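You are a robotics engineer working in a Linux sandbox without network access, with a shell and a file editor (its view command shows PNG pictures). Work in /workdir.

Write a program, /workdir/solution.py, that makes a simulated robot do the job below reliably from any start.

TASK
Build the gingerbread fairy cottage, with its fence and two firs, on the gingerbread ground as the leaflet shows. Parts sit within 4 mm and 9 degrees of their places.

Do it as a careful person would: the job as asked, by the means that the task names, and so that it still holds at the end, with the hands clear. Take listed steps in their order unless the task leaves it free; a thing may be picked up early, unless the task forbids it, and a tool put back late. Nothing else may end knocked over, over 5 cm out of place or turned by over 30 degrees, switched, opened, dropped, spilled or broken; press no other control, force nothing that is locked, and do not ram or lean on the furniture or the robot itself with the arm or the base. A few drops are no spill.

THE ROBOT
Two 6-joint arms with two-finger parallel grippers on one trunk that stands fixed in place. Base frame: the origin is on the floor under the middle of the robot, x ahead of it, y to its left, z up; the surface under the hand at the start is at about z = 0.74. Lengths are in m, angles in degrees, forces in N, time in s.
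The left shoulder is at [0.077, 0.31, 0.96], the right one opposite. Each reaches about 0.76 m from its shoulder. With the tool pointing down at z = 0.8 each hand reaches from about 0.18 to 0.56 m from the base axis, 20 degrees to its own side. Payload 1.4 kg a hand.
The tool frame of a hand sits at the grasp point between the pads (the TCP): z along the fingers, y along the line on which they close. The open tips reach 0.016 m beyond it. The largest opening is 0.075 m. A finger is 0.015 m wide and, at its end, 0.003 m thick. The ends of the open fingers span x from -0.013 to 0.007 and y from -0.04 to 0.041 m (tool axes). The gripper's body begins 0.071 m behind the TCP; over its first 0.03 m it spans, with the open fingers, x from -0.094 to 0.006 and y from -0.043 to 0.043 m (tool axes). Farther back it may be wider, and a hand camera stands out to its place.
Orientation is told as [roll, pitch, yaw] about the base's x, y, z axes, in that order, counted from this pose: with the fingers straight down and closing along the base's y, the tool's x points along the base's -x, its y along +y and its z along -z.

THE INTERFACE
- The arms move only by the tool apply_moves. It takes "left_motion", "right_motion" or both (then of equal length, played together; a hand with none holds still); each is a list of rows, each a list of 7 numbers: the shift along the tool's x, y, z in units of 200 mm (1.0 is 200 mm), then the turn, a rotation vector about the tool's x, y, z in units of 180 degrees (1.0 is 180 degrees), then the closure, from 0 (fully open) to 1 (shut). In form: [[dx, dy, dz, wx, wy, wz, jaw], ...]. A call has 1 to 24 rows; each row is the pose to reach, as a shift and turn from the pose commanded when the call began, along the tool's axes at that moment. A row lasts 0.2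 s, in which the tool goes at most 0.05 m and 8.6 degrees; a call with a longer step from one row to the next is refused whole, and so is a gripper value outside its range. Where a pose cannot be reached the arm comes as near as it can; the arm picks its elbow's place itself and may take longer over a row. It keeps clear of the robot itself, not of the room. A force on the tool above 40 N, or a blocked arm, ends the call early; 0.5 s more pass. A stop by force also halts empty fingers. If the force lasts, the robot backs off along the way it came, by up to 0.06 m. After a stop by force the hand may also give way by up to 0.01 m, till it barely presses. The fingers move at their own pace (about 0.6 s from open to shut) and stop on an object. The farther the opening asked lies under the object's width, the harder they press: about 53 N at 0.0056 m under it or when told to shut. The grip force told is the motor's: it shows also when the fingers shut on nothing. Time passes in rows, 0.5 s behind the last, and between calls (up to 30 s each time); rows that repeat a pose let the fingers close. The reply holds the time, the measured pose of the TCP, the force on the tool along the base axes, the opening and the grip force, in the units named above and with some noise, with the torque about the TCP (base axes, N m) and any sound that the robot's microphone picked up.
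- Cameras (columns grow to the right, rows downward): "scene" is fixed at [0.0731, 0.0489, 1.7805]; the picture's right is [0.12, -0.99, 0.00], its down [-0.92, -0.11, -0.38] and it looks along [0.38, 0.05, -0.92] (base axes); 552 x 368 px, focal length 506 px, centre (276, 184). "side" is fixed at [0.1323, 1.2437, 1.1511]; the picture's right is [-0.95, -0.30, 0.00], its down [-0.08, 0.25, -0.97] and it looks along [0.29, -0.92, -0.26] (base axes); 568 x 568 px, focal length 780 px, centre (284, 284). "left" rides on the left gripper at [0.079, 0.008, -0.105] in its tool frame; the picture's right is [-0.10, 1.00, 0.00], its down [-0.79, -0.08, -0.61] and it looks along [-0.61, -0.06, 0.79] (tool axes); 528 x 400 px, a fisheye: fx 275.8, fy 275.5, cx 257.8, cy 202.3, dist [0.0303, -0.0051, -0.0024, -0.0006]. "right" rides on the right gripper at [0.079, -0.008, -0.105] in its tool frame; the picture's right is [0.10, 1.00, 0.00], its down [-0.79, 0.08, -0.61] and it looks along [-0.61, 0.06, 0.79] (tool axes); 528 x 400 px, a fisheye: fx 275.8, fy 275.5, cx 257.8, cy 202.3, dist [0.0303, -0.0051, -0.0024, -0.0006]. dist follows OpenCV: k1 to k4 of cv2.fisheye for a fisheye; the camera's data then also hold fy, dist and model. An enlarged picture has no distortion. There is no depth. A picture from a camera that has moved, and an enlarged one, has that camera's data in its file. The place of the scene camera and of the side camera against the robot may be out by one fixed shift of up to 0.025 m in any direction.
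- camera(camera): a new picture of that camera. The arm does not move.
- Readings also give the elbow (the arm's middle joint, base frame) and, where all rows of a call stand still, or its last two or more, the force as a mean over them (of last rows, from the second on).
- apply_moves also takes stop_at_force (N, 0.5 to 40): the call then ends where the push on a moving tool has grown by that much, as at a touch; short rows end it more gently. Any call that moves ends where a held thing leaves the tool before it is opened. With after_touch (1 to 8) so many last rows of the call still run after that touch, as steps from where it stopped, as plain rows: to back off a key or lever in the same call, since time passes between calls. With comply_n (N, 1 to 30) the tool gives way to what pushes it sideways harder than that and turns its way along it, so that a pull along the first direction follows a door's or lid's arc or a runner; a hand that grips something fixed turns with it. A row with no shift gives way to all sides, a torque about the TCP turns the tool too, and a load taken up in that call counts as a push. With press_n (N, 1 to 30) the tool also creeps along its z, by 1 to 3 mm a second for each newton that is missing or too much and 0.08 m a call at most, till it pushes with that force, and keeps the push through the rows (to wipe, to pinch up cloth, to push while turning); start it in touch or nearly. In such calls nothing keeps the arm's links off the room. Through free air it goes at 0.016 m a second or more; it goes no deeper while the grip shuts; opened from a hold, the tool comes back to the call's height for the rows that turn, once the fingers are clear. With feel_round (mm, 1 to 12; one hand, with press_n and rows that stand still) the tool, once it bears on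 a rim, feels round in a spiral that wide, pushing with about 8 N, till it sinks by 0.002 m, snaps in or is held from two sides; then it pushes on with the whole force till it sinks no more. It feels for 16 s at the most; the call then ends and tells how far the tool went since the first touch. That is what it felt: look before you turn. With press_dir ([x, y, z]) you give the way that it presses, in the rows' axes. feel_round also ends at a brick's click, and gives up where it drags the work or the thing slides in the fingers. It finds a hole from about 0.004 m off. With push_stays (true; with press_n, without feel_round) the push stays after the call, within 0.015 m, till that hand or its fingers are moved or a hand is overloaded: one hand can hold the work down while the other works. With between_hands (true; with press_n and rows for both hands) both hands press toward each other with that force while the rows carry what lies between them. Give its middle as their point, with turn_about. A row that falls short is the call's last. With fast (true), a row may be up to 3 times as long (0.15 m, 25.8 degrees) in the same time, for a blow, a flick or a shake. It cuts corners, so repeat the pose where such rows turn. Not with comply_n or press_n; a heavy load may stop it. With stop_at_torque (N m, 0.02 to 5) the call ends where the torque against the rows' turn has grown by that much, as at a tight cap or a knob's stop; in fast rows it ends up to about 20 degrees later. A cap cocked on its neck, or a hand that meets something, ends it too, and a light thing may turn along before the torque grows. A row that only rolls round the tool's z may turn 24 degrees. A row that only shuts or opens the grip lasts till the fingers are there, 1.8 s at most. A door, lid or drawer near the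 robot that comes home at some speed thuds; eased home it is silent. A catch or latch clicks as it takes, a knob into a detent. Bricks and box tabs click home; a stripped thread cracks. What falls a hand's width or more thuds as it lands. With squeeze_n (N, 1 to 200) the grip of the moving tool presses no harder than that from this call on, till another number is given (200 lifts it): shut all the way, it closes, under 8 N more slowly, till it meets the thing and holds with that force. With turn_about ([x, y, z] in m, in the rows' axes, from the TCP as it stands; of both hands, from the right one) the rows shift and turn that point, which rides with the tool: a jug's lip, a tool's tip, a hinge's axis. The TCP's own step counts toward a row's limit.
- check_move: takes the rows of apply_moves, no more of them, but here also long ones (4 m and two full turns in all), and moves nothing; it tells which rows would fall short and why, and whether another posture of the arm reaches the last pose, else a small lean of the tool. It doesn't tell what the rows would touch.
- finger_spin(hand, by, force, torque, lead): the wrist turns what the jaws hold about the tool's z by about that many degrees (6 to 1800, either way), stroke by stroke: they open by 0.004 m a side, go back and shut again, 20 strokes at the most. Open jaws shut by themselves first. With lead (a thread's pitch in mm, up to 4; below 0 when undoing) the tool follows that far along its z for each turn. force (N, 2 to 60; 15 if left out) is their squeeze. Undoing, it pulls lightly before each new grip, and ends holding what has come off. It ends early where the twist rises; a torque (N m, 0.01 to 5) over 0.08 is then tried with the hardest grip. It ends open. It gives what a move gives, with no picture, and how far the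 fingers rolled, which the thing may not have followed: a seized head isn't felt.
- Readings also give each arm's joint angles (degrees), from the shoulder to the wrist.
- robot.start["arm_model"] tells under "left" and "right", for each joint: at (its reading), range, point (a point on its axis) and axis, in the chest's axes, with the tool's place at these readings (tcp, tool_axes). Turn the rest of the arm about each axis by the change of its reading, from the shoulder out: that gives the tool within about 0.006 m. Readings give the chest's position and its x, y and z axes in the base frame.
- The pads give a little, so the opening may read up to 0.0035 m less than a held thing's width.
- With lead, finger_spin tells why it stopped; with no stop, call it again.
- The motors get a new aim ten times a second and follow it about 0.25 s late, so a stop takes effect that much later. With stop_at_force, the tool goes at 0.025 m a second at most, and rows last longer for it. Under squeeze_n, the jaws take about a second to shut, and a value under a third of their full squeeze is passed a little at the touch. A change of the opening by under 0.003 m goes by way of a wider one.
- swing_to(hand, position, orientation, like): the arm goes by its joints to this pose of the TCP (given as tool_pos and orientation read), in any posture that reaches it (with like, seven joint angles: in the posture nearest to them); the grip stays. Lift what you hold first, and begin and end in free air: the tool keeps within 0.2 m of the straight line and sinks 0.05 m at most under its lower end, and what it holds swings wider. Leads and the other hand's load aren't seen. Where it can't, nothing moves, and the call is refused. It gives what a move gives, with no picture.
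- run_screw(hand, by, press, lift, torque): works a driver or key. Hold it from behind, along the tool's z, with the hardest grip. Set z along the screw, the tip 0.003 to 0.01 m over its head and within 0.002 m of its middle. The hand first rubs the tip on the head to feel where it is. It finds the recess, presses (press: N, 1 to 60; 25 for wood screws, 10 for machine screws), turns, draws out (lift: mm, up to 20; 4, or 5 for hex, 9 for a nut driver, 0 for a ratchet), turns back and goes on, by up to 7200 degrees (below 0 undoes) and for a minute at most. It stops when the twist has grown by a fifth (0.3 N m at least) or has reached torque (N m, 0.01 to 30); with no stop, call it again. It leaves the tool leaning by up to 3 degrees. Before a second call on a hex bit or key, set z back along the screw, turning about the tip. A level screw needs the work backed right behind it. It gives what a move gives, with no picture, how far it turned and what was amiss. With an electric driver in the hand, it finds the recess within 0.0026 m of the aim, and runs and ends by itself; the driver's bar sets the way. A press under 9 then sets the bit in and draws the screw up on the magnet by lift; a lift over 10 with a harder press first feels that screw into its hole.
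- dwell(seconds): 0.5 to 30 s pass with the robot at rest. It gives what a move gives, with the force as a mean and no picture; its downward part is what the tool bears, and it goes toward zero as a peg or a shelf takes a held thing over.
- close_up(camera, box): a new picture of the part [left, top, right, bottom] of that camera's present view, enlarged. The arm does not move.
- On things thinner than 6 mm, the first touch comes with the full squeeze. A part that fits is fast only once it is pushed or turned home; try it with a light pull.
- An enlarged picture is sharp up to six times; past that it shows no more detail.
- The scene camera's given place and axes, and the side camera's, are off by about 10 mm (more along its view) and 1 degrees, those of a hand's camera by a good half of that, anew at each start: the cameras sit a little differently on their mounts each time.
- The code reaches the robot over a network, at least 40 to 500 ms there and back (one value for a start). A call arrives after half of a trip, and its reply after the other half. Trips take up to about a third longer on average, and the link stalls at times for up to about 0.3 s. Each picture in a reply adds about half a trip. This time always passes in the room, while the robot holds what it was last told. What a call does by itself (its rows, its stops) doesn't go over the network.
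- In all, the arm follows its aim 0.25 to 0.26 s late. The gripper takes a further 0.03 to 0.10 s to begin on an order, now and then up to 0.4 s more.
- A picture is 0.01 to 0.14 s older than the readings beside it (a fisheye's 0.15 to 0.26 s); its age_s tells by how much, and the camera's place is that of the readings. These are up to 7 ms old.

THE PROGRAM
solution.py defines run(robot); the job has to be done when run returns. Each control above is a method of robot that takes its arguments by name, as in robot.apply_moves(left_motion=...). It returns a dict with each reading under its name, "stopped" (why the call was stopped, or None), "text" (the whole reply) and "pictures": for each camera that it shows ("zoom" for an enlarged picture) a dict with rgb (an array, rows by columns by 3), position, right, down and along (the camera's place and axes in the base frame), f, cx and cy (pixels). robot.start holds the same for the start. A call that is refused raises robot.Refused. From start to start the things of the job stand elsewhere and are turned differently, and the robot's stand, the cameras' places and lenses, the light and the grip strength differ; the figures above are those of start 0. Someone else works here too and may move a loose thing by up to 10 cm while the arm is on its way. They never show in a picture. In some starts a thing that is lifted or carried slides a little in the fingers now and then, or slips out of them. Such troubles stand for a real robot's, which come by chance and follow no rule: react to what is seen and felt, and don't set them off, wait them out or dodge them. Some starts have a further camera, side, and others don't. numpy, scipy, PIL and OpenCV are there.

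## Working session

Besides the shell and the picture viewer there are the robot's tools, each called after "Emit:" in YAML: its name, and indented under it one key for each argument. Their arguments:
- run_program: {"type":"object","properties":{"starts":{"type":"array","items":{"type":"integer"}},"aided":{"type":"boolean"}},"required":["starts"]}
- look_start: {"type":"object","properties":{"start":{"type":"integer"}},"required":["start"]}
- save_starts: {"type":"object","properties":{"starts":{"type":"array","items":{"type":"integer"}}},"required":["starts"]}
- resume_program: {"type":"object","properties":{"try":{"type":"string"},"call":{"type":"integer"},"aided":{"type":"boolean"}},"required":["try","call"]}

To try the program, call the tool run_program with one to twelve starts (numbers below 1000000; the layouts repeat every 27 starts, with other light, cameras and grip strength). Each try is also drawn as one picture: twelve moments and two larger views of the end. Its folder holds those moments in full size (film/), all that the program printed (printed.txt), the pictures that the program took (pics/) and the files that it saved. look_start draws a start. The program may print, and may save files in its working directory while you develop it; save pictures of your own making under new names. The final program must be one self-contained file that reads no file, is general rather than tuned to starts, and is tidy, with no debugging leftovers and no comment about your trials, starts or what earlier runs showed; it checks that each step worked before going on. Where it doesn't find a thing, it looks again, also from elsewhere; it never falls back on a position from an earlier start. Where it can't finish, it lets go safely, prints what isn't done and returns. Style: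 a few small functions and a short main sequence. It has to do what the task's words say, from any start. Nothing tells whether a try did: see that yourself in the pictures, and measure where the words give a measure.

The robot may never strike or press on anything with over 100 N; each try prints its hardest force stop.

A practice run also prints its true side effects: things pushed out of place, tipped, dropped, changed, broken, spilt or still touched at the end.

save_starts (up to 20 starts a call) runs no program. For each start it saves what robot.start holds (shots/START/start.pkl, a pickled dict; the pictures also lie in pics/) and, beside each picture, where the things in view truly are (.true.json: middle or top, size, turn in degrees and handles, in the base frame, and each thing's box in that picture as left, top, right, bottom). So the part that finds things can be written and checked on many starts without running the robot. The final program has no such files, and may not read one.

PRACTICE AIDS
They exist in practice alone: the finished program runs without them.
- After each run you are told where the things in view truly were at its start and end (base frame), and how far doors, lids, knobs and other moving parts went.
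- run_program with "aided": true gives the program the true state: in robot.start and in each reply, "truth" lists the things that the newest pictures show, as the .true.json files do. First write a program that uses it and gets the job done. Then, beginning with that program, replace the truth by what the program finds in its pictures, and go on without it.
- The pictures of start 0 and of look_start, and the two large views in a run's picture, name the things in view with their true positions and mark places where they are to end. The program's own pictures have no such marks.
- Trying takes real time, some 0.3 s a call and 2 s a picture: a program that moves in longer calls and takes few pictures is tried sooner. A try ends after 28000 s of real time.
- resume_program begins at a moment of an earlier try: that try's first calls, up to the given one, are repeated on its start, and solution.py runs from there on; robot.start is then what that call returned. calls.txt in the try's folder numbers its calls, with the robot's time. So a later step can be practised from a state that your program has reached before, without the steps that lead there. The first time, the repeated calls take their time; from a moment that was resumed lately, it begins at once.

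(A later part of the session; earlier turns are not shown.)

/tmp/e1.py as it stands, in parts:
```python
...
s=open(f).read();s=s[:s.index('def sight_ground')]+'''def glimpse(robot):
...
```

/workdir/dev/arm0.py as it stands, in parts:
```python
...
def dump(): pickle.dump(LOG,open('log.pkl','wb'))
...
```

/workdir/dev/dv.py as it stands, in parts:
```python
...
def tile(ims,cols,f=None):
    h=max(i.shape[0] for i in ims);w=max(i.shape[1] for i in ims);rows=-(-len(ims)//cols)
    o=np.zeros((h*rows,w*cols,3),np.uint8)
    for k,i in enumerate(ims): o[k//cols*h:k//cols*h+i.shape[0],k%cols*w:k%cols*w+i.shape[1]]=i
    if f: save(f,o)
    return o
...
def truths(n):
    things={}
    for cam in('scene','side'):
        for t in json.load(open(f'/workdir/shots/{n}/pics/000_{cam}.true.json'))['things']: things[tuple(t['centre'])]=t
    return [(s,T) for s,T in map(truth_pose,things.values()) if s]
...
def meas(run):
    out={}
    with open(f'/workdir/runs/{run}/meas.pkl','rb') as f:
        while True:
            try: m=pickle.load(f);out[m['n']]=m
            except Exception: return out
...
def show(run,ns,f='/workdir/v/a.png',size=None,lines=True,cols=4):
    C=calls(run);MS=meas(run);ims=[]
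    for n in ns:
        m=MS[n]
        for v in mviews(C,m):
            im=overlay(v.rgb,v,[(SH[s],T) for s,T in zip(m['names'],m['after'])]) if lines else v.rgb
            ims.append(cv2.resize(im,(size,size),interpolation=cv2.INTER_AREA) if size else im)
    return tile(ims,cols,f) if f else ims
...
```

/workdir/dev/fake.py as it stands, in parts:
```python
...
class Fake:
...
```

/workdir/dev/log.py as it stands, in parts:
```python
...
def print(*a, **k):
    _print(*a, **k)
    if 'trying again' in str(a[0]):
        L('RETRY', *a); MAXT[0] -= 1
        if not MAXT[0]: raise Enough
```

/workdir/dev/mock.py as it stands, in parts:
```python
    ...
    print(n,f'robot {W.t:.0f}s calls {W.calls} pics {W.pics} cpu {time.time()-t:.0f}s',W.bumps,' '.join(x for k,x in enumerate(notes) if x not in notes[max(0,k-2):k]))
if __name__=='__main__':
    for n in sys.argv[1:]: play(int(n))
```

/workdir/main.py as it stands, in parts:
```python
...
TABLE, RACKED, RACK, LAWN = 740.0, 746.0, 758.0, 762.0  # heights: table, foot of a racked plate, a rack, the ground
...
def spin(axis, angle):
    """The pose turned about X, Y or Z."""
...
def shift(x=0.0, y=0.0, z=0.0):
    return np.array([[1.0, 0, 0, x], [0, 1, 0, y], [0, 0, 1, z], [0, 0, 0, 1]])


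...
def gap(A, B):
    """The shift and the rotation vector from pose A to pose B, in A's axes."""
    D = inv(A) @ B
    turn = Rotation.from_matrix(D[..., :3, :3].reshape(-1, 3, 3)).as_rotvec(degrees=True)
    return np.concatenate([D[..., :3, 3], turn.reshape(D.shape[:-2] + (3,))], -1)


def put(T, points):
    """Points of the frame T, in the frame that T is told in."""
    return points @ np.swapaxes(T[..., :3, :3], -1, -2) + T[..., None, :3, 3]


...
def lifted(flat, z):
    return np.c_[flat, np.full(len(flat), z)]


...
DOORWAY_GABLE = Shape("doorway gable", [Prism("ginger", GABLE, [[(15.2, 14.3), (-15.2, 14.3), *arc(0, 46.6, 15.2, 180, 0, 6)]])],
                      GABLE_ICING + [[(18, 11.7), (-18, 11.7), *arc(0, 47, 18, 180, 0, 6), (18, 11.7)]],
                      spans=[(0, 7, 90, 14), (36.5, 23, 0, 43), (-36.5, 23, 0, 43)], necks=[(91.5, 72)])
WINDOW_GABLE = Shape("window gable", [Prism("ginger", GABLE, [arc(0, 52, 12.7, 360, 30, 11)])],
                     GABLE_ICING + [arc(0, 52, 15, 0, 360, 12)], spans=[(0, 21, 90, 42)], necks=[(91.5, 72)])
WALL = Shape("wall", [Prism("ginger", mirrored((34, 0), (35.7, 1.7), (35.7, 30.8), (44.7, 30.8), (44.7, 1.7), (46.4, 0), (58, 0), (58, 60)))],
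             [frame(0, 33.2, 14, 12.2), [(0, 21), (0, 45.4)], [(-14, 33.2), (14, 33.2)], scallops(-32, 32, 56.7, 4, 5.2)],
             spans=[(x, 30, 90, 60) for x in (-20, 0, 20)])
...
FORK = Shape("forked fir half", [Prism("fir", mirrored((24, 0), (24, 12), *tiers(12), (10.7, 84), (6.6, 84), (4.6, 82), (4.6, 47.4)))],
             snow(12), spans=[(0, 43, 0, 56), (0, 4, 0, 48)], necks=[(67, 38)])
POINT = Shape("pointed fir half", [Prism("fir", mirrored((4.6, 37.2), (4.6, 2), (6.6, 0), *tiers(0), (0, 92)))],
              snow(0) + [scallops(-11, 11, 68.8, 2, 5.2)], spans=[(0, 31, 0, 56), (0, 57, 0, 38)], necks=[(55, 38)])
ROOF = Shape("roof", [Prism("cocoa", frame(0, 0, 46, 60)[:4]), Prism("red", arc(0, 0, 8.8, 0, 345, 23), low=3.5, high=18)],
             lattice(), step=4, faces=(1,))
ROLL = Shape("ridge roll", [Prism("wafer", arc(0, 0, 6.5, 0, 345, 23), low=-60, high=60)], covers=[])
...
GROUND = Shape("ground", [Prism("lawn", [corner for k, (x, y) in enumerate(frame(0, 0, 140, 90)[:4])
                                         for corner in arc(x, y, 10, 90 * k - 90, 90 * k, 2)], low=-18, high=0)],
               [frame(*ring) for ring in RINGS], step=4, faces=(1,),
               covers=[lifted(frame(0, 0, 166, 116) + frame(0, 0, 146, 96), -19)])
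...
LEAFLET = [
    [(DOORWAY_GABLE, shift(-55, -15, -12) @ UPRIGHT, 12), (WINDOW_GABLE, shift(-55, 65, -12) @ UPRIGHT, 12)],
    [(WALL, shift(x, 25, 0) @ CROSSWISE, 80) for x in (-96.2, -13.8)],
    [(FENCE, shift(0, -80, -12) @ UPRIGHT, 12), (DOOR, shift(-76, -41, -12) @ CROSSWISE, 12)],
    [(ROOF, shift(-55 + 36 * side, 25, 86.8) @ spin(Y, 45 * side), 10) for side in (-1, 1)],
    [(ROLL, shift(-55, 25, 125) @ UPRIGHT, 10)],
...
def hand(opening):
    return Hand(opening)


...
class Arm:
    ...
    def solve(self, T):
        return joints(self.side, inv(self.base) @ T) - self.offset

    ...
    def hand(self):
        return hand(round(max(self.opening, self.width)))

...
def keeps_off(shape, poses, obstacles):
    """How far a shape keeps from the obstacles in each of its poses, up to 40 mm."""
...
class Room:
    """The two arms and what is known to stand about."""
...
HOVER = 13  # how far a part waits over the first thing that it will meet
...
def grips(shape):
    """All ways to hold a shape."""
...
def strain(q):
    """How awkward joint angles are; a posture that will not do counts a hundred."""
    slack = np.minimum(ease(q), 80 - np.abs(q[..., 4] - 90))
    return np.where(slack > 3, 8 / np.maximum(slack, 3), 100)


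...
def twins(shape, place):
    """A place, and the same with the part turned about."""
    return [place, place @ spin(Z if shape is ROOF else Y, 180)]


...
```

```bash
cd /workdir && cat > lg <<'E'
#!/bin/bash
# lg run [from-pattern]
sed -n "/${2:-STATE surveyed}/,\$p" /workdir/runs/$1/log.txt | sed 's/cpu *[0-9]* //; s/  */ /g; s/\[ /[/g; s/ \]/]/g; s/-0\. /0 /g; s/\. / /g' | cut -c1-${3:-150}
E
chmod +x lg; ./lg 022_start8 | grep -v "measure True\|STATE" | head -130
```

```text
 35 103 plan doorway gable left w7 tips [12 87.6 0.] z [-0.5 -0.87 0.] cost 0.9;
 40 116 stroke passed 2.5 sq 18.5/0 tool [1.2 -0.3 2.5 0 0.1 -0.1] F [-6.5, 0.0, -0.7]
 41 119 clasp -> 5.3 8.6
 48 138 stroke passed 0.7 sq 5.3/8 load [1.2 -0.7 -0.3 0.1 -0.1 0.1] F [-1.5, 0.9, 1.6]
 49 141 stroke passed 0.8 sq 5.3/8 load [0.6 -0.8 -0.2 0 0 0.1] F [0.6, 0.1, 2.6]
 50 144 stroke passed 1.6 sq 5.3/8 load [-1.2 -1.6 1.5 -0.2 0.3 -0.1] F [-0.5, -0.3, 2.0]
 51 147 stroke passed 2.7 sq 5.3/8 load [-0.9 -2.7 -0.5 0.1 0.1 0.] F [1.5, -0.4, 2.0]
 55 157 push_home False [-0.2 6.2 1.6 -0.2 0.2 -0.3] F [0.5, 0.5, 5.0]
 60 165 stroke passed 7.2 sq 5.3/9 load [1.4 -7.3 -1.5 0.3 -0.1 0.2] F [0.6, 0.3, 0.4]
 61 168 push_home True [1 0.3 0.3 -0.1 0.2 -0.3] F [1.6, -0.3, 1.5]
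 63 168 seated doorway gable True [-0.2 0.7 0.2 0 0.6 0.2]
 67 172 seated doorway gable True [0.1 0.1 0.2 -0.3 0.7 0.6]
 67 172 TRUE door[1 0 0.]t0
 69 176 plan window gable left w7 tips [12 87.6 0.] z [-0.5 -0.87 0.] cost 1.1;
 75 191 stroke passed 3.2 sq 19.1/0 tool [-2 -1.1 3.2 0.2 -0.1 0.1] F [-4.8, -0.2, 0.0]
 76 194 stroke passed 2.0 sq 19.1/0 tool [0.3 0.8 2 -0.1 0.1 0.1] F [-5.5, 1.5, 1.4]
 77 197 clasp -> 5.9 7.2
 85 218 stroke passed 0.1 sq 5.9/8 load [0.3 -0.2 1.4 -0.1 0.3 0.2] F [0.3, -0.2, 2.1]
 86 222 stroke passed 0.8 sq 5.9/7 load [-0.5 -0.7 0.5 -0.2 -0.1 -0.2] F [4.9, 0.0, 1.9]
 87 225 stroke passed 1.9 sq 5.9/8 load [0.3 -1.8 -1.3 0.2 0.1 -0.1] F [-1.5, 0.6, 2.0]
 88 228 stroke passed 2.1 sq 5.9/8 load [1.2 -2.1 -0.2 0.2 -0.1 0.3] F [0.9, -0.6, 1.0]
 92 238 push_home False [-3.3 8.2 1.5 -0.4 -0.2 -0.9] F [3.0, 1.4, 4.5]
 97 246 stroke passed 7.7 sq 5.9/8 load [1.6 -7.8 -1 0.3 -0.1 0.4] F [-1.7, 0.9, -0.1]
 98 248 push_home True [0.1 0.5 1.2 -0.4 0 -0.1] F [1.5, 0.6, 1.6]
 100 248 seated window gable True [0.4 1.1 0.9 -0.2 -0.1 0.1]
 104 253 seated window gable True [-1 0.9 1.1 -0.1 -0.1 0.1]
 104 253 TRUE door[1 0 0.]t0 wind[-1 1 0.]t0
 106 258 plan wall left w7 tips [1.9 37.3 0.] z [-0.26 -0.97 0.] cost 3.0;
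 112 272 stroke passed 1.2 sq 18.8/0 tool [0.8 -0.2 1.2 0.1 0 -0.2] F [-0.9, -0.9, 1.1]
 113 276 clasp -> 4.3 7.5
 120 292 stroke passed 5.3 sq 4.3/8 load [0.3 -5.4 0.8 -0.2 0.2 0.2] F [-0.3, 1.2, 0.4]
 126 307 push_home True [-0.5 0.3 0.6 0.1 -0.1 -0.1] F [-1.3, -0.2, 2.8]
 128 307 seated wall True [-0.4 0.1 -0.5 0 0.2 0.3]
 132 312 seated wall True [-0.7 0.2 -1.2 0 -0.4 0.2]
 132 312 TRUE door[1 0 0.]t0 wind[0 1 0.]t0 wall[1 1 0.]t0
 134 316 plan wall left w7 tips [1.9 37.3 0.] z [-0.26 -0.97 0.] cost 4.2;
 140 332 stroke passed 1.7 sq 19.3/0 tool [0.9 0.2 1.7 0 0.2 -0.2] F [-0.3, 0.3, 0.1]
 141 335 clasp -> 6.2 8.3
 148 353 stroke passed 5.2 sq 6.2/8 load [-0.9 -5.3 1.6 -0.2 0.2 0.1] F [6.2, -3.1, 1.3]
 154 368 push_home True [-0.3 0 -1.1 0.2 -0.1 -0.2] F [0.6, -0.4, 2.2]
 156 368 seated wall True [0.4 -0.3 -1.9 0.5 0.1 -0.4]
 160 372 seated wall True [-0.6 -0.3 -1.3 -0.8 1.4 -0.2]
 160 372 TRUE door[0 0 0.]t0 wind[-2 1 0.]t0 wall[0 0 0.]t1 wall[0 0 0.]t0
 162 378 plan fence right w7 tips [-2.1 22.8 0.] z [-0.26 -0.97 0.] cost 1.1;
 168 392 stroke passed 3.1 sq 18.9/0 tool [1.6 2.5 3.1 -0.2 0.2 0.2] F [-5.5, 0.5, 0.5]
 169 396 stroke passed 1.9 sq 18.9/0 tool [-1.7 -0.1 1.9 -0.1 0.2 -0.2] F [-1.2, 0.7, 0.0]
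 170 399 clasp -> 5.8 7.9
 177 415 stroke passed 4.0 sq 5.8/8 load [1 -4 -0.6 0 0 0.1] F [0.0, 0.7, 1.7]
 178 417 push_home True [0.3 1.1 0.5 0 0.1 -0.2] F [-1.1, -2.2, 2.0]
 180 417 seated fence False [3.8 -1.8 0.4 0.8 -0.7 0.4]
 185 427 stroke passed 5.9 sq 5.8/9 load [1.1 -5.9 0.5 0.1 -0.1 0.2] F [-1.6, -1.0, 1.2]
 189 436 push_home False [-2.7 3.6 -0.2 0.3 0 -0.4] F [4.2, 5.3, 2.8]
 194 444 stroke passed 5.2 sq 5.8/8 load [0.3 -5.2 0.3 -0.1 -0.1 -0.1] F [3.6, 3.0, 2.1]
 198 454 push_home False [-2.2 4.4 -0.8 0.3 0.2 -0.2] F [1.4, 1.7, 3.1]
 201 456 insert TROUBLE the right arm is at the end of its reach
 201 456 RETRY the right arm is at the end of its reach; trying again
 201 456 plan fence right w7 tips [-3.1 21.7 1.1] z [0 -1 -0.] cost 14.5; left w7 tips [24 9.5 0.] z [-1 0 0.] cost 9.7; right w7 tips [4 20.6 0.] z [
 211 496 stroke passed 1.8 sq 19.2/0 tool [-0.7 0.7 1.8 -0.2 -0.1 0.] F [-0.6, -0.3, -0.4]
 212 500 clasp -> 5.8 7.2
 224 526 stroke passed 1.2 sq 19.5/0 tool [1.6 2.2 1.2 -0.1 0.4 0.3] F [-0.5, -1.1, -0.7]
 225 529 stroke passed 0.6 sq 19.5/0 tool [0 -0.5 0.6 -0.3 -0.1 -0.] F [-1.6, -2.3, 0.6]
 226 533 clasp -> 5.4 7.8
 235 553 stroke passed 6.1 sq 5.9/8 load [-1.3 -6.2 0 0 -0.2 0.1] F [0.0, -0.9, 1.7]
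 236 556 push_home True [0.5 0.9 0.2 -0.2 0 -0.1] F [-0.9, -1.9, 2.3]
 238 556 seated fence True [-1.3 -2.1 -0.5 -0.7 -0.4 -0.6]
 242 561 seated fence True [-0.9 -1.9 -0.7 -0.9 -0.2 -0.4]
 242 561 TRUE door[1 0 0.]t0 wind[-1 1 0.]t0 fenc[-1 0 0.]t0 wall[1 0 0.]t0 wall[1 0 0.]t0
 244 567 plan door right w7 tips [1.9 32.8 0.] z [-0.26 -0.97 0.] cost 18.3; left w30 tips [0 14.3 -1.1] z [0 0.26 -0.97] cost 13.7; right w7 tips [1.
 250 587 stroke passed 1.0 sq 18.9/0 tool [0.1 0.4 1 0.1 0.1 0.] F [0.1, -1.3, 0.7]
 251 590 clasp -> 5.0 8.2
 261 614 stroke passed 1.7 sq 41.7/0 tool [-1.2 0 1.7 -0.1 0 -0.3] F [-0.1, 0.6, 0.1]
 262 618 clasp -> 29.7 7.4
 274 648 stroke passed 1.6 sq 19.2/0 tool [-0.4 1.7 1.6 -0.3 -0.1 0.3] F [-1.0, -2.0, 0.8]
 275 651 clasp -> 5.8 4.9
 282 669 measure False [281, 282] door [0.19 0.02] moved [0 0 0 0 0 0.] ground [0.6 0.55] moved [0 0 0 0 0 0.]
 282 669 insert TROUBLE the door cannot be made out over its place
 282 669 RETRY the door cannot be made out over its place; trying again
 282 669 plan door right w7 tips [3.1 25 0.] z [0.71 -0.71 0.] cost 5.3;
 289 688 stroke passed 1.7 sq 5.6/4 load [-0.1 -1.6 -1.1 0.1 0.1 0.4] F [-3.9, -7.3, 1.9]
 290 692 stroke passed 1.2 sq 5.6/4 load [1 -1.2 1.2 -0.1 -0.4 -0.1] F [-1.0, -3.1, 1.9]
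 291 695 stroke passed 1.2 sq 5.6/4 load [0.9 -1.2 0.6 -0.1 0 0.2] F [0.4, -0.8, 2.4]
 292 698 stroke passed 1.0 sq 5.6/4 load [-0.4 -1 0.4 -0.1 0 0.] F [0.7, 0.4, 2.0]
 297 706 stroke passed 1.8 sq 5.6/4 load [-1.5 -1.9 -0.9 0 0 -0.3] F [-2.8, -5.8, 1.1]
 298 709 stroke passed 5.7 sq 5.6/5 load [0.2 -5.7 1 0.2 0.3 -0.1] F [-1.4, -1.6, 0.4]
 299 712 push_home True [-0.1 -0.4 -0.7 -0.1 -0.2 -0.5] F [-0.7, -2.7, 1.2]
 301 712 seated door True [-2.2 -1.1 -1.6 -0.3 0.1 0.4]
 305 716 seated door True [-1.2 -1.3 -1.4 0.1 -0.3 -0.3]
 305 716 TRUE door[1 0 0.]t0 wind[-1 1 0.]t0 door[-2 1 0.]t0 fenc[-1 0 0.]t0 wall[1 0 0.]t0 wall[1 0 0.]t0
 307 722 plan roof left w18 tips [0.9 0 6.7] z [0.21 0 -0.98] cost 1.0;
 313 739 stroke passed 1.5 sq 29.8/0 tool [0.2 0 1.5 0 0 -0.1] F [-0.1, 0.6, 0.4]
 314 742 clasp -> 17.3 10.3
 321 760 stroke passed 7.2 sq 17.3/9 load [6.1 0.1 -4.2 0.3 -0.4 0.5] F [-0.8, 0.3, -0.2]
 322 762 push_home True [-0.2 -1.4 0.6 -0.5 0.1 -0.1] F [1.0, -0.5, 2.8]
 324 762 seated roof True [0.4 -2.1 1.1 -0.9 -0.3 0.4]
 328 767 seated roof False [0.6 -5 1.3 -1 -0.2 0.9]
 330 771 seated roof False [0.5 -5.2 2.1 -0.7 -0.1 0.8]
 330 771 plan roof left w18 tips [0 0 5.5] z [0 0 -1.] cost 0.9;
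 337 791 stroke passed 1.7 sq 30.2/0 tool [-2.5 0.7 1.7 0 0 -0.1] F [-4.4, -1.1, 0.1]
 338 794 stroke passed 1.8 sq 30.2/0 tool [0 -0.5 1.8 0.1 -0.1 -0.1] F [0.5, -0.4, 0.2]
 339 798 clasp -> 17.2 8.2
 346 817 stroke passed 7.5 sq 17.2/8 load [-6.3 -0.7 -4.4 -0.1 0.5 0.1] F [1.1, -0.1, 0.0]
 347 820 push_home True [0.3 1.4 0.8 0.2 0.1 0.2] F [0.4, 0.4, 2.9]
 349 820 seated roof True [0.5 1.7 1 0.7 0.4 0.3]
 353 824 seated roof True [0.8 -0.1 0.5 0 0.4 0.2]
 353 824 TRUE door[1 -1 0.]t1 wind[1 -1 0.]t1 door[-2 1 0.]t0 fenc[-1 0 0.]t0 wall[1 1 0.]t0 wall[1 0 0.]t0 roof[0 -1 1.]t45
 355 829 plan roof left w18 tips [-0.8 -0.8 9.4] z [-0.41 -0.41 -0.82] cost 2.6;
 361 848 stroke passed 1.2 sq 30.2/0 tool [1.7 1.5 1.2 -0.1 0.1 0.] F [-2.9, -0.9, 0.7]
 362 851 stroke passed 1.9 sq 30.2/0 tool [-0.3 -0.9 1.9 -0.2 -0.1 0.1] F [-1.9, -0.9, 1.8]
 363 855 clasp -> 17.3 6.0
 370 873 stroke passed 9.0 sq 17.3/7 load [-6.9 0.3 -6 0.3 0.2 -0.4] F [-0.3, -0.4, -0.5]
 371 876 push_home True [-0.6 -1.4 0.3 -0.6 0.5 0.5] F [2.6, -1.7, 1.5]
 373 876 seated roof True [-0.5 -1 1.6 -0.3 0.2 0.2]
 377 880 seated roof True [0.1 -1.6 1.1 -0.2 -0.2 0.1]
 377 880 TRUE door[1 0 0.]t0 wind[0 1 0.]t0 door[-2 1 0.]t0 fenc[-1 0 0.]t0 wall[1 1 0.]t0 wall[1 0 0.]t0 roof[2 1 1.]t45 roof[-1 1 1.]t45
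 379 885 plan ridge roll left w13 tips [0 -2.6 0.7] z [0 -0.97 0.26] cost 2.9;
 383 896 pick TROUBLE the left arm is at the end of its reach
 383 896 RETRY the left arm is at the end of its reach; trying again
 385 899 plan ridge roll left w13 tips [0 -2.6 -0.7] z [0 -0.97 -0.26] cost 3.1;
 392 918 stroke passed 2.6 sq 24.7/0 tool [-0.2 -0.1 2.6 -0.3 0.1 0.2] F [3.3, -6.7, -1.5]
 393 921 clasp -> 10.0 7.0
 400 938 stroke passed 4.7 sq 10.0/6 load [0.2 -4.7 -0.5 0 0.1 -0.1] F [2.7, -0.1, -1.0]
 404 948 push_home False [-1.3 2.3 -1.8 0.6 0.1 -0.5] F [1.9, -1.1, 1.5]
 409 955 stroke passed 5.5 sq 10.0/6 load [-1.2 -5.5 -0.4 -0.2 0.1 -0.2] F [1.6, 0.0, 2.7]
 413 965 push_home False [-0.5 3.4 -2.4 1.2 0 0.] F [1.6, -2.2, 3.7]
 418 973 stroke passed 5.0 sq 10.0/6 load [-0.1 -5 -0.5 0.1 -0.1 -0.1] F [1.2, -1.3, 0.7]
 422 983 push_home False [-1.9 2 -1 0.6 0 -0.3] F [1.8, -1.5, 2.7]
 427 991 stroke passed 3.4 sq 10.0/6 load [-0.7 -3.4 -1 0.1 0 -0.] F [6.4, -2.9, 1.1]
 431 1000 push_home False [2.1 4.4 -3.3 1.3 -0.2 0.5] F [5.9, -2.4, 4.0]
 432 1002 insert TROUBLE the ridge roll does not go in
 432 1002 RETRY the ridge roll does not go in; trying again
```

View /workdir/runs/022_start8/film.png

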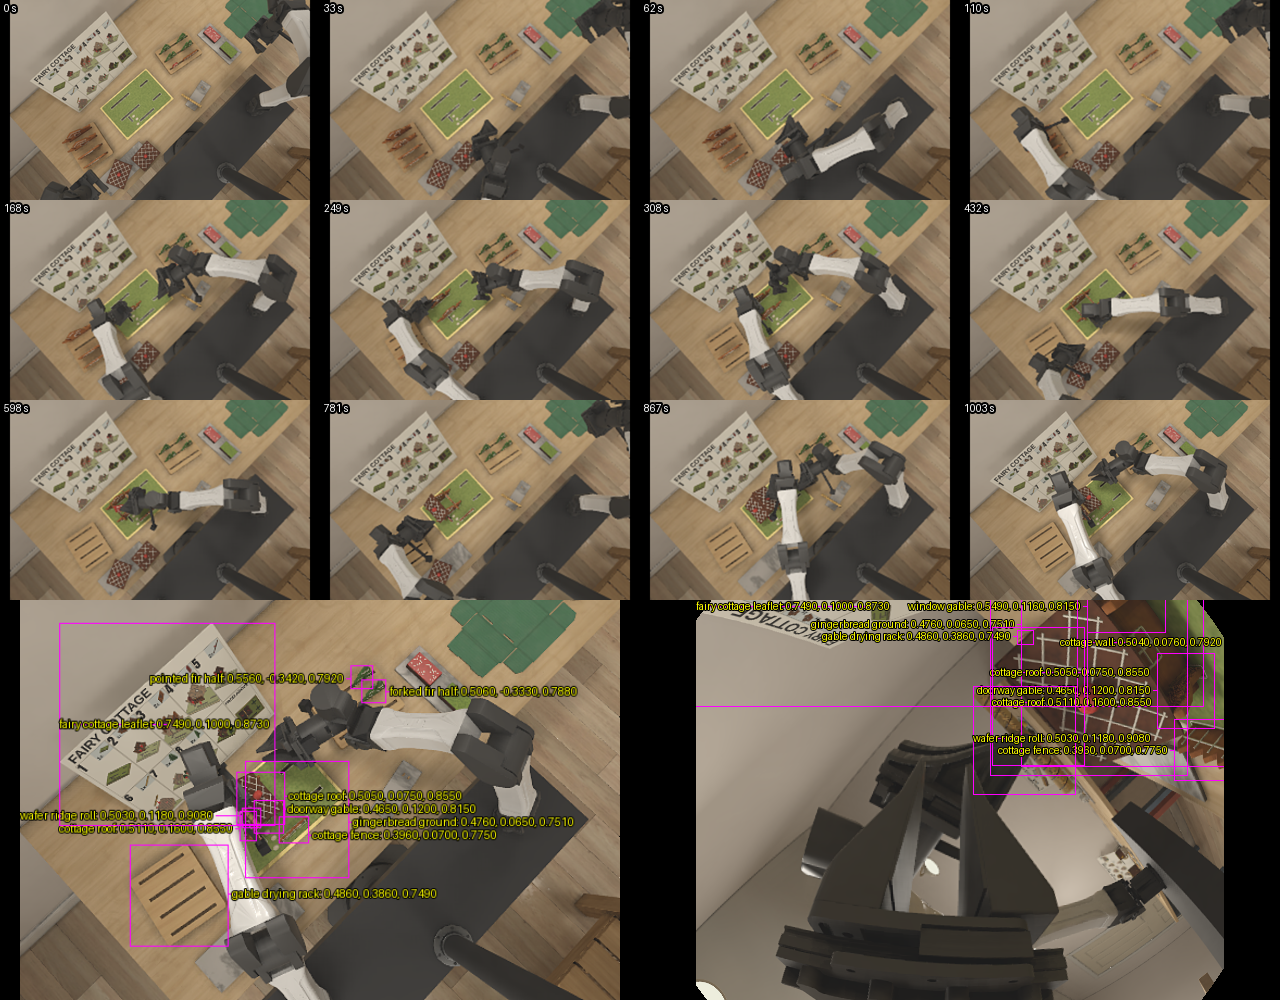

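```bash
cd /workdir && ./lg 022_start6 "" 170 | grep -v "STATE" | head -60; echo; ./lg 022_start8 "" 190 | grep "measure" | awk '$1>=46 && $1<=100 || $1>=175 && $1<=197'
```

```text
 35 95 measure True [35] doorway gable [0.71] moved [-4.4 -1.1 -6.4 0.4 0.5 0.1]
 35 95 plan doorway gable left w7 tips [-9.9 92.8 0.] z [0.26 -0.97 0.] cost 0.7;
 37 99 measure True [35, 37] doorway gable [0.7 0.64] moved [-0.8 -0.8 3.1 -0.6 0.1 -0.2]
 40 104 stroke passed 0.7 sq 19.0/0 tool [-0.2 0.4 0.7 -0.2 0.2 0.3] F [0.3, 0.3, 0.7]
 41 108 clasp -> 5.5 7.1
 46 118 measure True [45, 46] doorway gable [0.8 0.47] moved [0 5.8 -0.7 0.7 0.7 0.1] ground [0.88 0.88] moved [-1.5 -0.5 -0.2 0.1 0.2 -0.1]
 48 123 stroke passed 6.6 sq 5.5/7 load [-0.3 -6.7 -1.7 0.2 0 -0.3] F [0.1, -0.1, -0.2]
 49 125 push_home True [-0.8 -0.1 -1 0.2 -0.1 -0.1] F [1.0, -0.8, 3.0]
 51 125 measure True [50, 51] doorway gable [0.78 0.37] moved [-0.2 0.6 0.4 0.1 0.1 0.3] ground [0.73 0.88] moved [0 0.4 -0.6 0 0 0.1]
 51 125 seated doorway gable True [-0.4 0.7 -0.3 0.3 -0.1 0.1]
 55 129 measure True [54, 55] doorway gable [0.81 0.31] moved [0 0.2 -5.7 -4.4 0 0.1] ground [0.74 0.81] moved [0.3 0.1 0.6 0 -0.1 -0.1]
 55 129 seated doorway gable False [-0.2 0.4 -6.2 -4.1 0 0.3]
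 57 133 measure True [57] doorway gable [0.83] moved [0.6 -0.7 1.7 -1.8 0 -0.2]
 57 133 seated doorway gable False [0.5 -0.2 -4.5 -5.9 0 0.1]
 57 133 plan doorway gable left w7 tips [-9.9 92.8 0.] z [0.26 -0.97 0.] cost 0.8;
 60 140 measure True [57, 60] doorway gable [0.81 0.57] moved [-0.2 -1 -0.9 0.5 -0.2 -0.1]
 63 146 stroke passed -0.0 sq 19.5/0 tool [-0.2 -0.6 0 0.3 0.1 0.1] F [-0.2, 1.0, 0.9]
 64 149 clasp -> 4.2 7.6
 69 156 measure True [68, 69] doorway gable [0.72 0.55] moved [1 5.7 -1 0.4 0.7 0.6] ground [0.77 0.89] moved [-0.3 -0.2 -0.1 0 0 -0.]
 71 161 stroke passed 6.8 sq 4.2/8 load [-0.1 -6.8 -0.9 0.1 -0.2 0.] F [-0.6, -0.3, -0.6]
 72 163 push_home True [-0.1 -0.2 -0.5 0.1 0.4 -0.2] F [0.0, -0.7, 2.1]
 74 163 measure True [73, 74] doorway gable [0.82 0.34] moved [-0.3 0.5 0.7 0 0 0.4] ground [0.71 0.89] moved [0.1 -0.3 -0.4 0 0.1 0.1]
 74 163 seated doorway gable True [0.3 0.9 1 0.1 0.2 0.1]
 78 167 measure True [77, 78] doorway gable [0.79 0.67] moved [-0.4 -3 -20 -19.6 0 -0.1] ground [0.77 0.89] moved [0.2 0.4 0.2 0.1 0.1 -0.1]
 78 167 seated doorway gable False [0.1 -2.4 -19.5 -19.4 0.3 0.1]
 80 170 measure True [80] doorway gable [0.87] moved [1.8 -0.3 -1.8 0 0 0.1]
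 80 170 seated doorway gable False [1.8 -3.2 -21.1 -19.4 0.3 0.2]
 80 170 plan doorway gable left w7 tips [2.1 104.8 0.] z [0.26 -0.97 0.] cost 1.7;
 83 176 measure True [80, 83] doorway gable [0.83 0.51] moved [1.3 2.1 -0.2 0 0.2 0.1]
 86 182 stroke passed 1.8 sq 19.6/0 tool [-0.5 0.3 1.8 -0.1 -0.1 -0.] F [-1.5, 1.0, 0.3]
 87 185 clasp -> 3.8 8.7
 92 193 measure True [91, 92] doorway gable [0.75 0.52] moved [-2.6 -1.9 -0.3 0.3 0.6 -0.3] ground [0.66 0.88] moved [0 -0.4 0.2 0 -0.1 -0.]
 94 198 stroke passed 6.5 sq 3.8/8 load [-0.1 -6.5 -0.9 0.1 0.2 -0.1] F [1.1, -0.5, 0.1]
 95 200 push_home True [0 0.3 -0.6 0.1 -0.1 -0.1] F [3.2, -0.8, 3.9]
 97 200 measure True [96, 97] doorway gable [0.72 0.46] moved [-0.1 0 -0.3 0.6 0.1 0.3] ground [0.66 0.89] moved [-0.5 0.1 -0.4 0 0.1 0.1]
 97 200 seated doorway gable True [-0.3 0.9 -0.4 0.7 -0.2 0.1]
 101 204 measure True [100, 101] doorway gable [0.82 0.75] moved [-0.7 -3.8 22.4 21.4 0 -0.1] ground [0.59 0.88] moved [0.1 0.1 0.2 0.2 0 -0.1]
 101 204 seated doorway gable False [-0.9 -3.4 21.9 22.3 -0.1 0.]
 103 208 measure True [103] doorway gable [0.8] moved [1.6 -1 0 -0.2 0 -0.3]
 103 208 seated doorway gable False [0.7 -4.4 21.5 22.2 0 -0.3]
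 103 208 plan doorway gable left w7 tips [-12 87.6 0.] z [0.5 -0.87 0.] cost 1.3;
 106 215 measure True [103, 106] doorway gable [0.8 0.56] moved [0.2 -0.4 -0.3 0.2 0.1 0.]
 109 221 stroke passed 0.3 sq 18.6/0 tool [0.3 -0.9 0.3 0.1 -0.1 -0.1] F [-1.1, 0.0, 0.9]
 110 224 clasp -> 3.5 6.6
 115 232 measure True [114, 115] doorway gable [0.83 0.48] moved [-1.7 3.6 -0.2 0.1 0.5 0.3] ground [0.83 0.89] moved [-1 -0.9 0.8 -0.3 0 0.4]
 117 237 stroke passed 5.7 sq 3.5/7 load [-1 -5.8 -1 0.3 -0.1 -0.2] F [0.8, -0.5, 0.1]
 118 239 push_home True [-0.1 0 1.7 -0.4 0.1 0.] F [1.1, -1.1, 1.1]
 120 239 measure True [119, 120] doorway gable [0.82 0.39] moved [-0.1 0 -0.3 0.3 0.2 0.2] ground [0.78 0.87] moved [1.3 0.7 -0.7 -0.1 -0.1 -0.1]
 120 239 seated doorway gable True [1.3 0.6 -0.1 -0.1 0.4 0.3]
 124 243 measure True [123, 124] doorway gable [0.78 0.65] moved [0.1 -3.8 22.4 22.3 -0.6 -0.3] ground [0.77 0.89] moved [-0.3 0.3 0.6 0.1 0 -0.1]
 124 243 seated doorway gable False [1.2 -3.8 21.9 22.2 -0.1 -0.2]
 126 248 measure True [126] doorway gable [0.67] moved [-1.3 -3 -1.2 -0.2 0.1 -0.2]
 126 248 seated doorway gable False [-0.1 -6.1 19.7 22.1 0.1 -0.3]
 126 248 plan doorway gable right w7 tips [-18.3 79.8 0.] z [0.71 -0.71 0.] cost 1.5;
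 129 255 measure True [126, 129] doorway gable [0.67 0.62] moved [0.8 -0.2 0.3 0.3 0.2 0.]
 132 261 stroke passed 1.4 sq 19.0/0 tool [2.3 0.8 1.4 -0.1 0.1 -0.1] F [-4.3, -2.6, 1.6]
 133 264 stroke passed 2.3 sq 19.0/0 tool [-0.7 -0.4 2.3 0.2 0.3 0.3] F [-1.0, -0.4, 0.6]
 134 267 clasp -> 3.2 22.9
 139 277 measure True [138, 139] doorway gable [0.14 0.54] moved [-3.2 -7.2 -0.2 1.1 1.1 -6.9] ground [0.59 0.88] moved [0.8 -1.8 -0.5 -0.1 0 0.]
 141 282 stroke passed 1.7 sq 4.2/3 load [0.4 -1.7 -0.7 0.1 0.3 0.2] F [-1.7, -0.3, 1.3]

 46 132 measure True [45, 46] doorway gable [0.7 0.63] moved [0.3 2.5 0.4 0.1 0 0.2] ground [0.71 0.82] moved [-0.4 0.5 0.1 -0.2 -0.2 -0.1]
 58 159 measure True [57, 58] doorway gable [0.69 0.69] moved [3.7 -0.3 -0.3 0.2 -0.3 6.9] ground [0.73 0.86] moved [1.2 -0.6 0 -0.1 0 -0.2]
 63 168 measure True [62, 63] doorway gable [0.66 0.62] moved [0.2 -0.6 0.3 0 0.5 0.5] ground [0.71 0.86] moved [-0.6 0.5 -1 0.2 -0.1 0.1]
 67 172 measure True [66, 67] doorway gable [0.74 0.73] moved [1.6 0.5 0.3 -0.2 0.3 0.4] ground [0.71 0.85] moved [-1.3 0.5 1.1 -0.1 0 0.2]
 69 176 measure True [69] window gable [0.88] moved [-4.7 -2 -0.5 -0.4 0.1 0.]
 72 184 measure True [69, 72] window gable [0.88 0.9] moved [1 -0.7 0.6 -0.2 -0.2 0.]
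 83 212 measure True [82, 83] window gable [0.71 0.85] moved [0.5 -0.1 -0.3 0 0.3 2.1] ground [0.63 0.86] moved [0.7 -1.3 -0.3 0.3 -0.1 0.1]
 95 240 measure True [94, 95] window gable [0.68 0.81] moved [4.2 -2.4 0 0.1 -0.1 7.5] ground [0.53 0.8] moved [1.2 -0.7 -0.1 -0.1 0.1 -0.2]
 100 248 measure True [99, 100] window gable [0.63 0.75] moved [0.2 -0.2 -0.1 0.2 0 0.3] ground [0.58 0.83] moved [0.2 -0.1 -0.4 0 -0.1 0.]
 175 409 measure True [174, 175] fence [0.7 0.49] moved [-2 1.2 -1 0.2 0 0.5] ground [0.46 0.53] moved [1.4 0.6 -0.6 0.2 -0.1 -0.1]
 180 417 measure True [179, 180] fence [0.65 0.45] moved [3.5 -2.5 -0.6 0.5 -0.6 0.2] ground [0.43 0.42] moved [-0.2 -0.2 -0.4 -0.3 0.2 0.]
 183 421 measure True [182, 183] fence [0.71 0.48] moved [-0.5 -0.4 0.2 -0.7 0.2 0.1] ground [0.44 0.49] moved [-0.6 -0.4 0.2 -0.4 0.1 0.1]
 192 438 measure True [191, 192] fence [0.72 0.47] moved [-0.8 0.7 0.2 0 0.1 -7.6] ground [0.44 0.51] moved [0 -0.2 -0.2 0 0 0.]
```

```bash
cd /workdir/dev && python3 - <<'E'
from dv import *
ims=show('022_start8',[180,242,282],f=None,size=420)
tile(ims,3,'/workdir/v/a.png')
MS=meas('022_start8')
for n in (175,180,183,238,242,301,305):
    m=MS[n];print(n,m['names'],m['after'][1][:3,3],gap(shift(z=LAWN)@spin(Z,-93),m['after'][1])[3:],m['after'][0][:3,3])
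E
```

```text
175 ['fence', 'ground'] [476.84  66.76 761.34] [ 0.09 -0.27  0.03] [395.46  72.61 777.17]
180 ['fence', 'ground'] [476.71  66.92 760.94] [-0.21 -0.04  0.07] [396.45  66.99 747.44]
183 ['fence', 'ground'] [476.44  67.49 761.15] [-0.61  0.04  0.14] [394.79  68.64 766.49]
238 ['fence', 'ground'] [476.59  67.63 760.31] [-0.09  0.06  0.19] [396.37  70.03 746.38]
242 ['fence', 'ground'] [477.64  66.91 760.52] [-0.6   0.13  0.18] [397.23  69.81 747.49]
301 ['door', 'ground'] [479.27  67.16 762.07] [ 0.2   0.21 -0.11] [440.53 146.84 749.13]
305 ['door', 'ground'] [479.37  67.89 763.05] [0.35 0.22 0.  ] [441.2  147.47 749.81]
```

View /workdir/v/a.png

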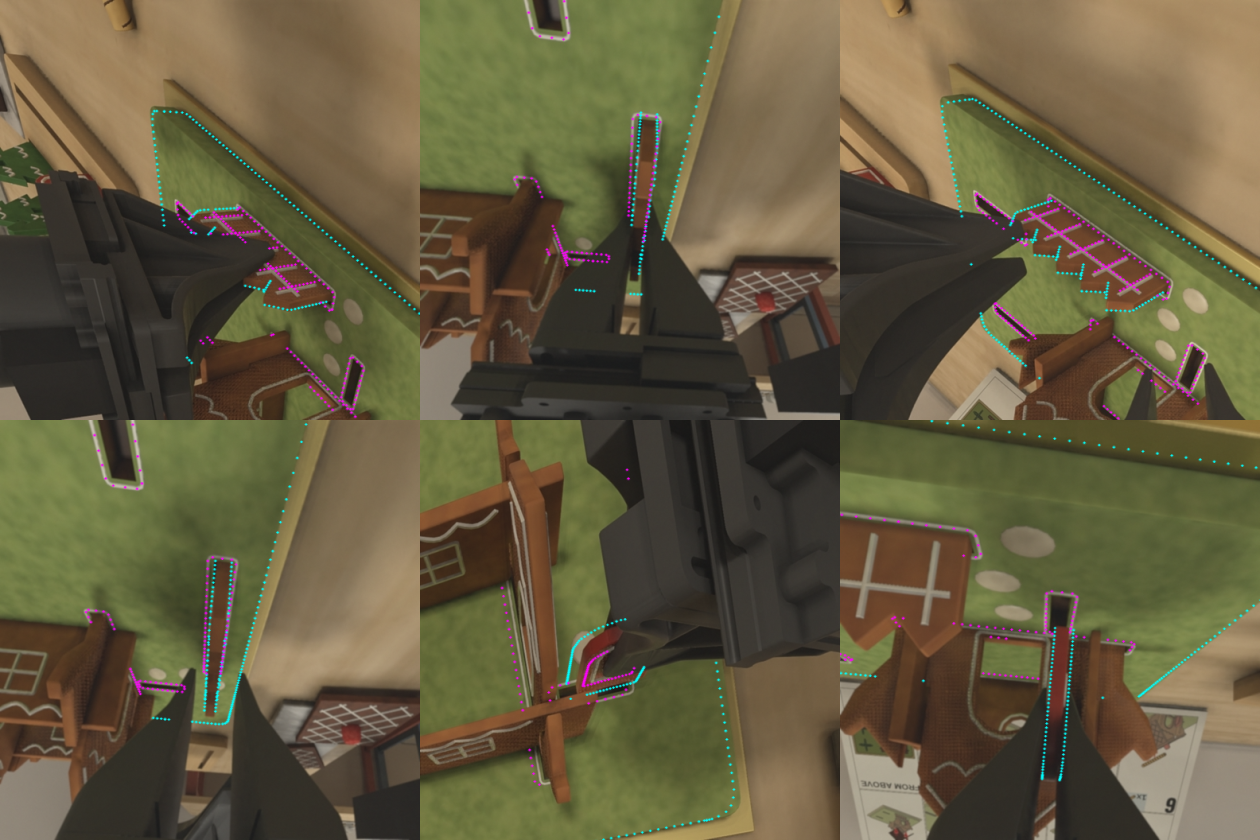

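```bash
cd /workdir/dev && cat fake.py | head -30; cat > t40.py <<'E'
from fake import *
W=Fake(8);room=Room(W);G0=shift(400,0,LAWN)
for p in room.parts: p.T=shift(3000,0,800)
# collision-free tool poses per place in the ground frame
P=[];k=0;built=[]
for step in LEAFLET:
    for shape,place,entry in step:
        obst=lifted(np.concatenate([np.zeros((1,3))+999]+[put(T,s.cloud) for s,T in built]+[put(T,s.cloud) for s,T,_ in step if T is not place and s in (WALL,ROOF,FORK,POINT,DOORWAY_GABLE,WINDOW_GABLE)]),0)
        ok=[]
        for tw in twins(shape,place):
            for g in grips(shape):
                if shape not in (ROOF,ROLL) and g.width!=7: continue
                if shape is ROOF and g.width==7: continue
                Ts=np.array([tw@g.T,tw@g.away,shift(z=(entry+HOVER)/2)@tw@g.T,shift(z=entry+HOVER)@tw@g.T]);h=hand(g.opening)
                if keeps_off(h,Ts,obst).min()>2 and put(Ts[0],h.corners)[:,2].min()>12 and put(Ts[0],h.tips)[:,2].min()>1: ok.append((Ts,g.cost))
        P.append((shape,place,np.array([o[0] for o in ok]),np.array([o[1] for o in ok])));print(shape.name,len(ok),end='; ')
    built+=[(s,T) for s,T,_ in step]
print()
def table(G):
    out=[]
    for shape,place,Ts,c in P:
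        row=[]
        for arm in room.arms:
            T=G@Ts;e=strain(arm.solve(T)).max(1);x,y,z=np.moveaxis(put(T,hand(19).corners),-1,0)
            tr=np.minimum(np.maximum(x - 150, z - 920), np.hypot(x - 70, np.abs(y) - 300) - 60);tr=np.minimum(tr,x-70).min((1,2))
            row.append((e+c+100*(tr<2)).min())
        out.append(row)
    return np.array(out)
pickle.dump(P and [(s.name,p,T,c) for s,p,T,c in P],open('places.pkl','wb'))
if __name__=='__main__':
  for n in range(14):
    G=[T for s,T in truths(n) if s is GROUND][0];t=table(G)
    print(n,G[:2,3].round(),round(np.degrees(np.arctan2(G[1,0],G[0,0]))),' '.join(s.name[:4]+':'+('L' if a<50 else '')+('R' if b<50 else '')+('-' if min(a,b)>50 else '') for (s,*_),(a,b) in zip(P,t)))
  for yaw in (-90,0,180,90):
    print('yaw',yaw,' x=300..560; cell = places no arm reaches / places not reached by the own-side arm')
    for y in range(160,-81,-40):
        line=''
        for x in range(300,561,20):
            t=table(shift(x,y,LAWN)@spin(Z,yaw))<50;own=[0,0,0,0,1,1,0,0,1,1,1,1,1]
            line+=f' {(~t.any(1)).sum()}/{sum(not r[o] for r,o in zip(t,own)):<2}'
        print(f'{y:4d}',line)
E
time python3 t40.py
```

```text
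"kinematic stand-in for the robot: checks rows, gives blank pictures"
from dv import *
class Refused(Exception): pass
class Fake:
    Refused=Refused
    def __init__(s,n):
        s.start=pickle.load(open(f'/workdir/shots/{n}/start.pkl','rb'));s.t=0;s.T={};s.w={'left':.075,'right':.075};s.mount={};s.calls=0
        for h in s.w:
            T=pose(np.array(s.start[h+'_tool_pos'])*1e3);T[:3,:3]=Rotation.from_euler('xyz',s.start[h+'_orientation'],degrees=True).as_matrix();s.T[h]=T@DOWN
            s.mount[h]=inv(s.T[h])@camera_pose(s.start['pictures'][h])
    def reply(s):
        r={'t':s.t,'stopped':None};s.calls+=1
        for h in s.w:
            r[h+'_tool_pos']=s.T[h][:3,3]/1e3;r[h+'_orientation']=Rotation.from_matrix((s.T[h]@inv(DOWN))[:3,:3]).as_euler('xyz',degrees=True);r[h+'_width']=s.w[h];r[h+'_contact_force']=[0,0,0];r[h+'_finger_force']=0
        return r
    def swing_to(s,hand,position,orientation): return s.reply()
    def camera(s,camera): return {'pictures':{camera:s.start['pictures'][camera]}}
    def apply_moves(s,**kw):
        for h in s.w:
            if h+'_motion' in kw:
                rows=np.array(kw[h+'_motion']);assert 1<=len(rows)<=24
                T=s.T[h]@nudge(np.r_[np.zeros((1,6)),rows[:,:6]]*(200,200,200,180,180,180));g=gap(T[:-1],T[1:])
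                assert norm(g[:,:3]).max()<50 and norm(g[:,3:]).max()<8.6,g
                s.T[h]=T[-1];s.w[h]=.075*(1-rows[-1,6]);s.t+=.2*len(rows)+.8
        return s.reply()
    def close_up(s,camera,box):
        C=s.T[camera]@s.mount[camera];s.t+=2.5
        return {'pictures':{'zoom':dict(rgb=np.zeros((528,528,3),np.uint8),f=600,cx=264,cy=264,position=C[:3,3]/1e3,right=C[:3,0],down=C[:3,1],along=C[:3,2])}}
doorway gable 100; window gable 100; wall 4; wall 4; fence 68; door 12; roof 318; roof 318; ridge roll 284; forked fir half 38; forked fir half 40; pointed fir half 1; pointed fir half 1; 
0 [470.  77.] -9 door:LR wind:LR wall:L wall:L fenc:LR door:LR roof:LR roof:- ridg:LR fork:- fork:- poin:- poin:-
1 [528. 126.] -88 door:LR wind:- wall:L wall:- fenc:LR door:L roof:L roof:LR ridg:L fork:- fork:R poin:- poin:-
2 [537. 172.] -176 door:L wind:LR wall:- wall:- fenc:L door:- roof:- roof:LR ridg:L fork:LR fork:L poin:- poin:L
3 [470. 125.] 11 door:LR wind:LR wall:L wall:L fenc:LR door:LR roof:LR roof:- ridg:LR fork:- fork:- poin:L poin:-
4 [522.  49.] -90 door:LR wind:- wall:L wall:- fenc:LR door:LR roof:L roof:R ridg:L fork:R fork:R poin:- poin:-
5 [526. 104.] -87 door:LR wind:- wall:L wall:- fenc:LR door:L roof:L roof:LR ridg:L fork:- fork:R poin:- poin:-
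6 [402.  57.] -165 door:LR wind:LR wall:L wall:LR fenc:LR door:L roof:- roof:LR ridg:LR fork:LR fork:LR poin:R poin:-
7 [495.  99.] -95 door:LR wind:R wall:L wall:L fenc:LR door:L roof:L roof:LR ridg:L fork:R fork:LR poin:- poin:-
8 [476.  65.] -93 door:LR wind:LR wall:L wall:L fenc:LR door:LR roof:L roof:LR ridg:LR fork:R fork:R poin:- poin:-
9 [359. -22.] 11 door:LR wind:LR wall:LR wall:LR fenc:LR door:LR roof:LR roof:LR ridg:LR fork:L fork:- poin:- poin:R
10 [518.  13.] -88 door:LR wind:L wall:- wall:- fenc:LR door:LR roof:L roof:R ridg:LR fork:R fork:R poin:- poin:-
11 [402.   6.] -91 door:LR wind:LR wall:L wall:LR fenc:LR door:- roof:L roof:LR ridg:LR fork:R fork:R poin:- poin:-
12 [498. 110.] -90 door:LR wind:L wall:L wall:L fenc:LR door:L roof:L roof:LR ridg:L fork:R fork:R poin:- poin:-
13 [514.  94.] -90 door:LR wind:- wall:L wall:- fenc:LR door:L roof:L roof:LR ridg:L fork:R fork:R poin:- poin:-
yaw -90  x=300..560; cell = places no arm reaches / places not reached by the own-side arm
 160  2/3  3/3  2/2  2/2  3/3  3/3  2/4  2/4  2/4  2/4  4/6  4/6  5/7  6/8 
 120  3/3  3/3  1/1  2/2  2/2  2/2  2/2  2/4  2/4  2/4  2/4  4/6  5/7  6/9 
  80  2/2  2/2  1/2  2/2  2/2  2/2  2/2  2/2  2/2  2/2  2/3  4/7  6/9  6/9 
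  40  2/2  2/2  1/2  1/2  2/2  3/3  2/2  2/2  2/2  2/3  3/4  4/5  6/8  6/8 
   0  1/1  2/2  1/2  1/2  1/2  3/3  2/2  2/3  3/4  3/4  3/4  4/5  6/7  6/8 
 -40  1/1  2/2  1/2  1/3  2/4  2/4  2/3  2/4  2/4  3/4  4/5  4/5  6/7  6/7 
 -80  2/3  2/3  1/3  2/4  2/4  3/5  2/4  2/4  3/5  3/5  4/5  4/5  6/7  6/7 
yaw 0  x=300..560; cell = places no arm reaches / places not reached by the own-side arm
 160  1/5  0/4  0/4  1/4  1/4  2/4  2/4  3/4  4/5  5/5  5/5  5/6  5/6  6/7 
 120  1/5  1/4  1/4  1/4  2/4  2/4  3/4  4/5  4/5  5/5  5/5  5/5  5/5  6/7 
  80  2/4  1/4  1/4  2/4  2/4  2/4  3/4  4/5  4/5  5/5  5/5  5/5  6/6  6/6 
  40  2/4  1/3  2/4  2/4  2/4  2/3  2/3  4/5  4/5  5/5  5/5  6/6  6/6  6/6 
   0  1/3  0/2  0/2  0/2  2/3  2/3  3/4  3/4  5/5  5/5  6/6  6/6  6/6  6/6 
 -40  2/2  1/1  1/2  2/2  1/2  2/3  3/4  3/4  5/5  5/6  6/6  6/6  6/6  6/7 
 -80  2/2  1/1  1/1  2/2  2/3  2/3  3/4  4/5  4/5  5/6  5/6  6/7  6/7  6/7 
yaw 180  x=300..560; cell = places no arm reaches / places not reached by the own-side arm
 160  0/5  0/5  1/6  1/6  1/6  1/6  1/5  2/6  2/7  2/7  2/8  4/9  5/9  5/9 
 120  0/3  0/3  1/4  1/4  1/4  1/4  2/6  2/6  2/6  2/6  4/8  5/8  5/8  5/8 
  80  1/3  1/4  1/4  1/4  1/4  2/5  2/5  3/5  3/5  3/5  4/6  5/7  5/7  5/8 
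  40  2/4  2/4  2/4  3/4  4/5  4/5  3/5  3/5  4/6  4/6  4/6  5/6  5/6  6/8 
   0  2/3  3/4  3/4  3/5  3/5  4/5  4/5  4/6  4/6  4/5  3/5  4/5  4/5  5/6 
 -40  1/2  2/3  2/3  2/4  3/5  2/5  3/5  3/5  3/5  3/5  4/5  5/5  5/5  5/5 
 -80  0/2  0/2  1/2  1/3  1/3  1/4  1/4  2/4  3/5  4/5  4/5  5/5  5/6  5/6 
yaw 90  x=300..560; cell = places no arm reaches / places not reached by the own-side arm
 160  3/6  3/7  1/5  1/5  2/5  2/5  2/5  3/6  3/6  3/6  3/6  4/6  6/8  6/8 
 120  3/6  3/6  1/4  2/5  2/5  2/5  3/5  3/5  3/6  3/6  3/7  5/8  6/8  7/9 
  80  3/6  3/6  1/4  1/3  1/4  2/4  3/5  3/6  3/6  3/7  3/8  5/8  7/9  7/9 
  40  3/7  3/7  2/5  1/4  1/4  1/4  3/6  3/6  3/7  3/7  3/8  5/9  7/9  7/9 
   0  3/6  3/6  2/4  1/3  1/4  2/6  2/6  3/7  3/7  3/7  4/9  5/9  5/9  7/9 
 -40  3/5  4/5  2/5  1/4  2/5  2/5  2/5  2/6  3/8  3/8  3/8  4/9  5/9  6/10
 -80  4/5  4/5  2/4  2/4  2/5  2/6  2/6  2/6  3/7  3/8  3/8  4/9  4/10 6/10
real	0m40.438s
user	0m39.786s
sys	0m0.272s
```

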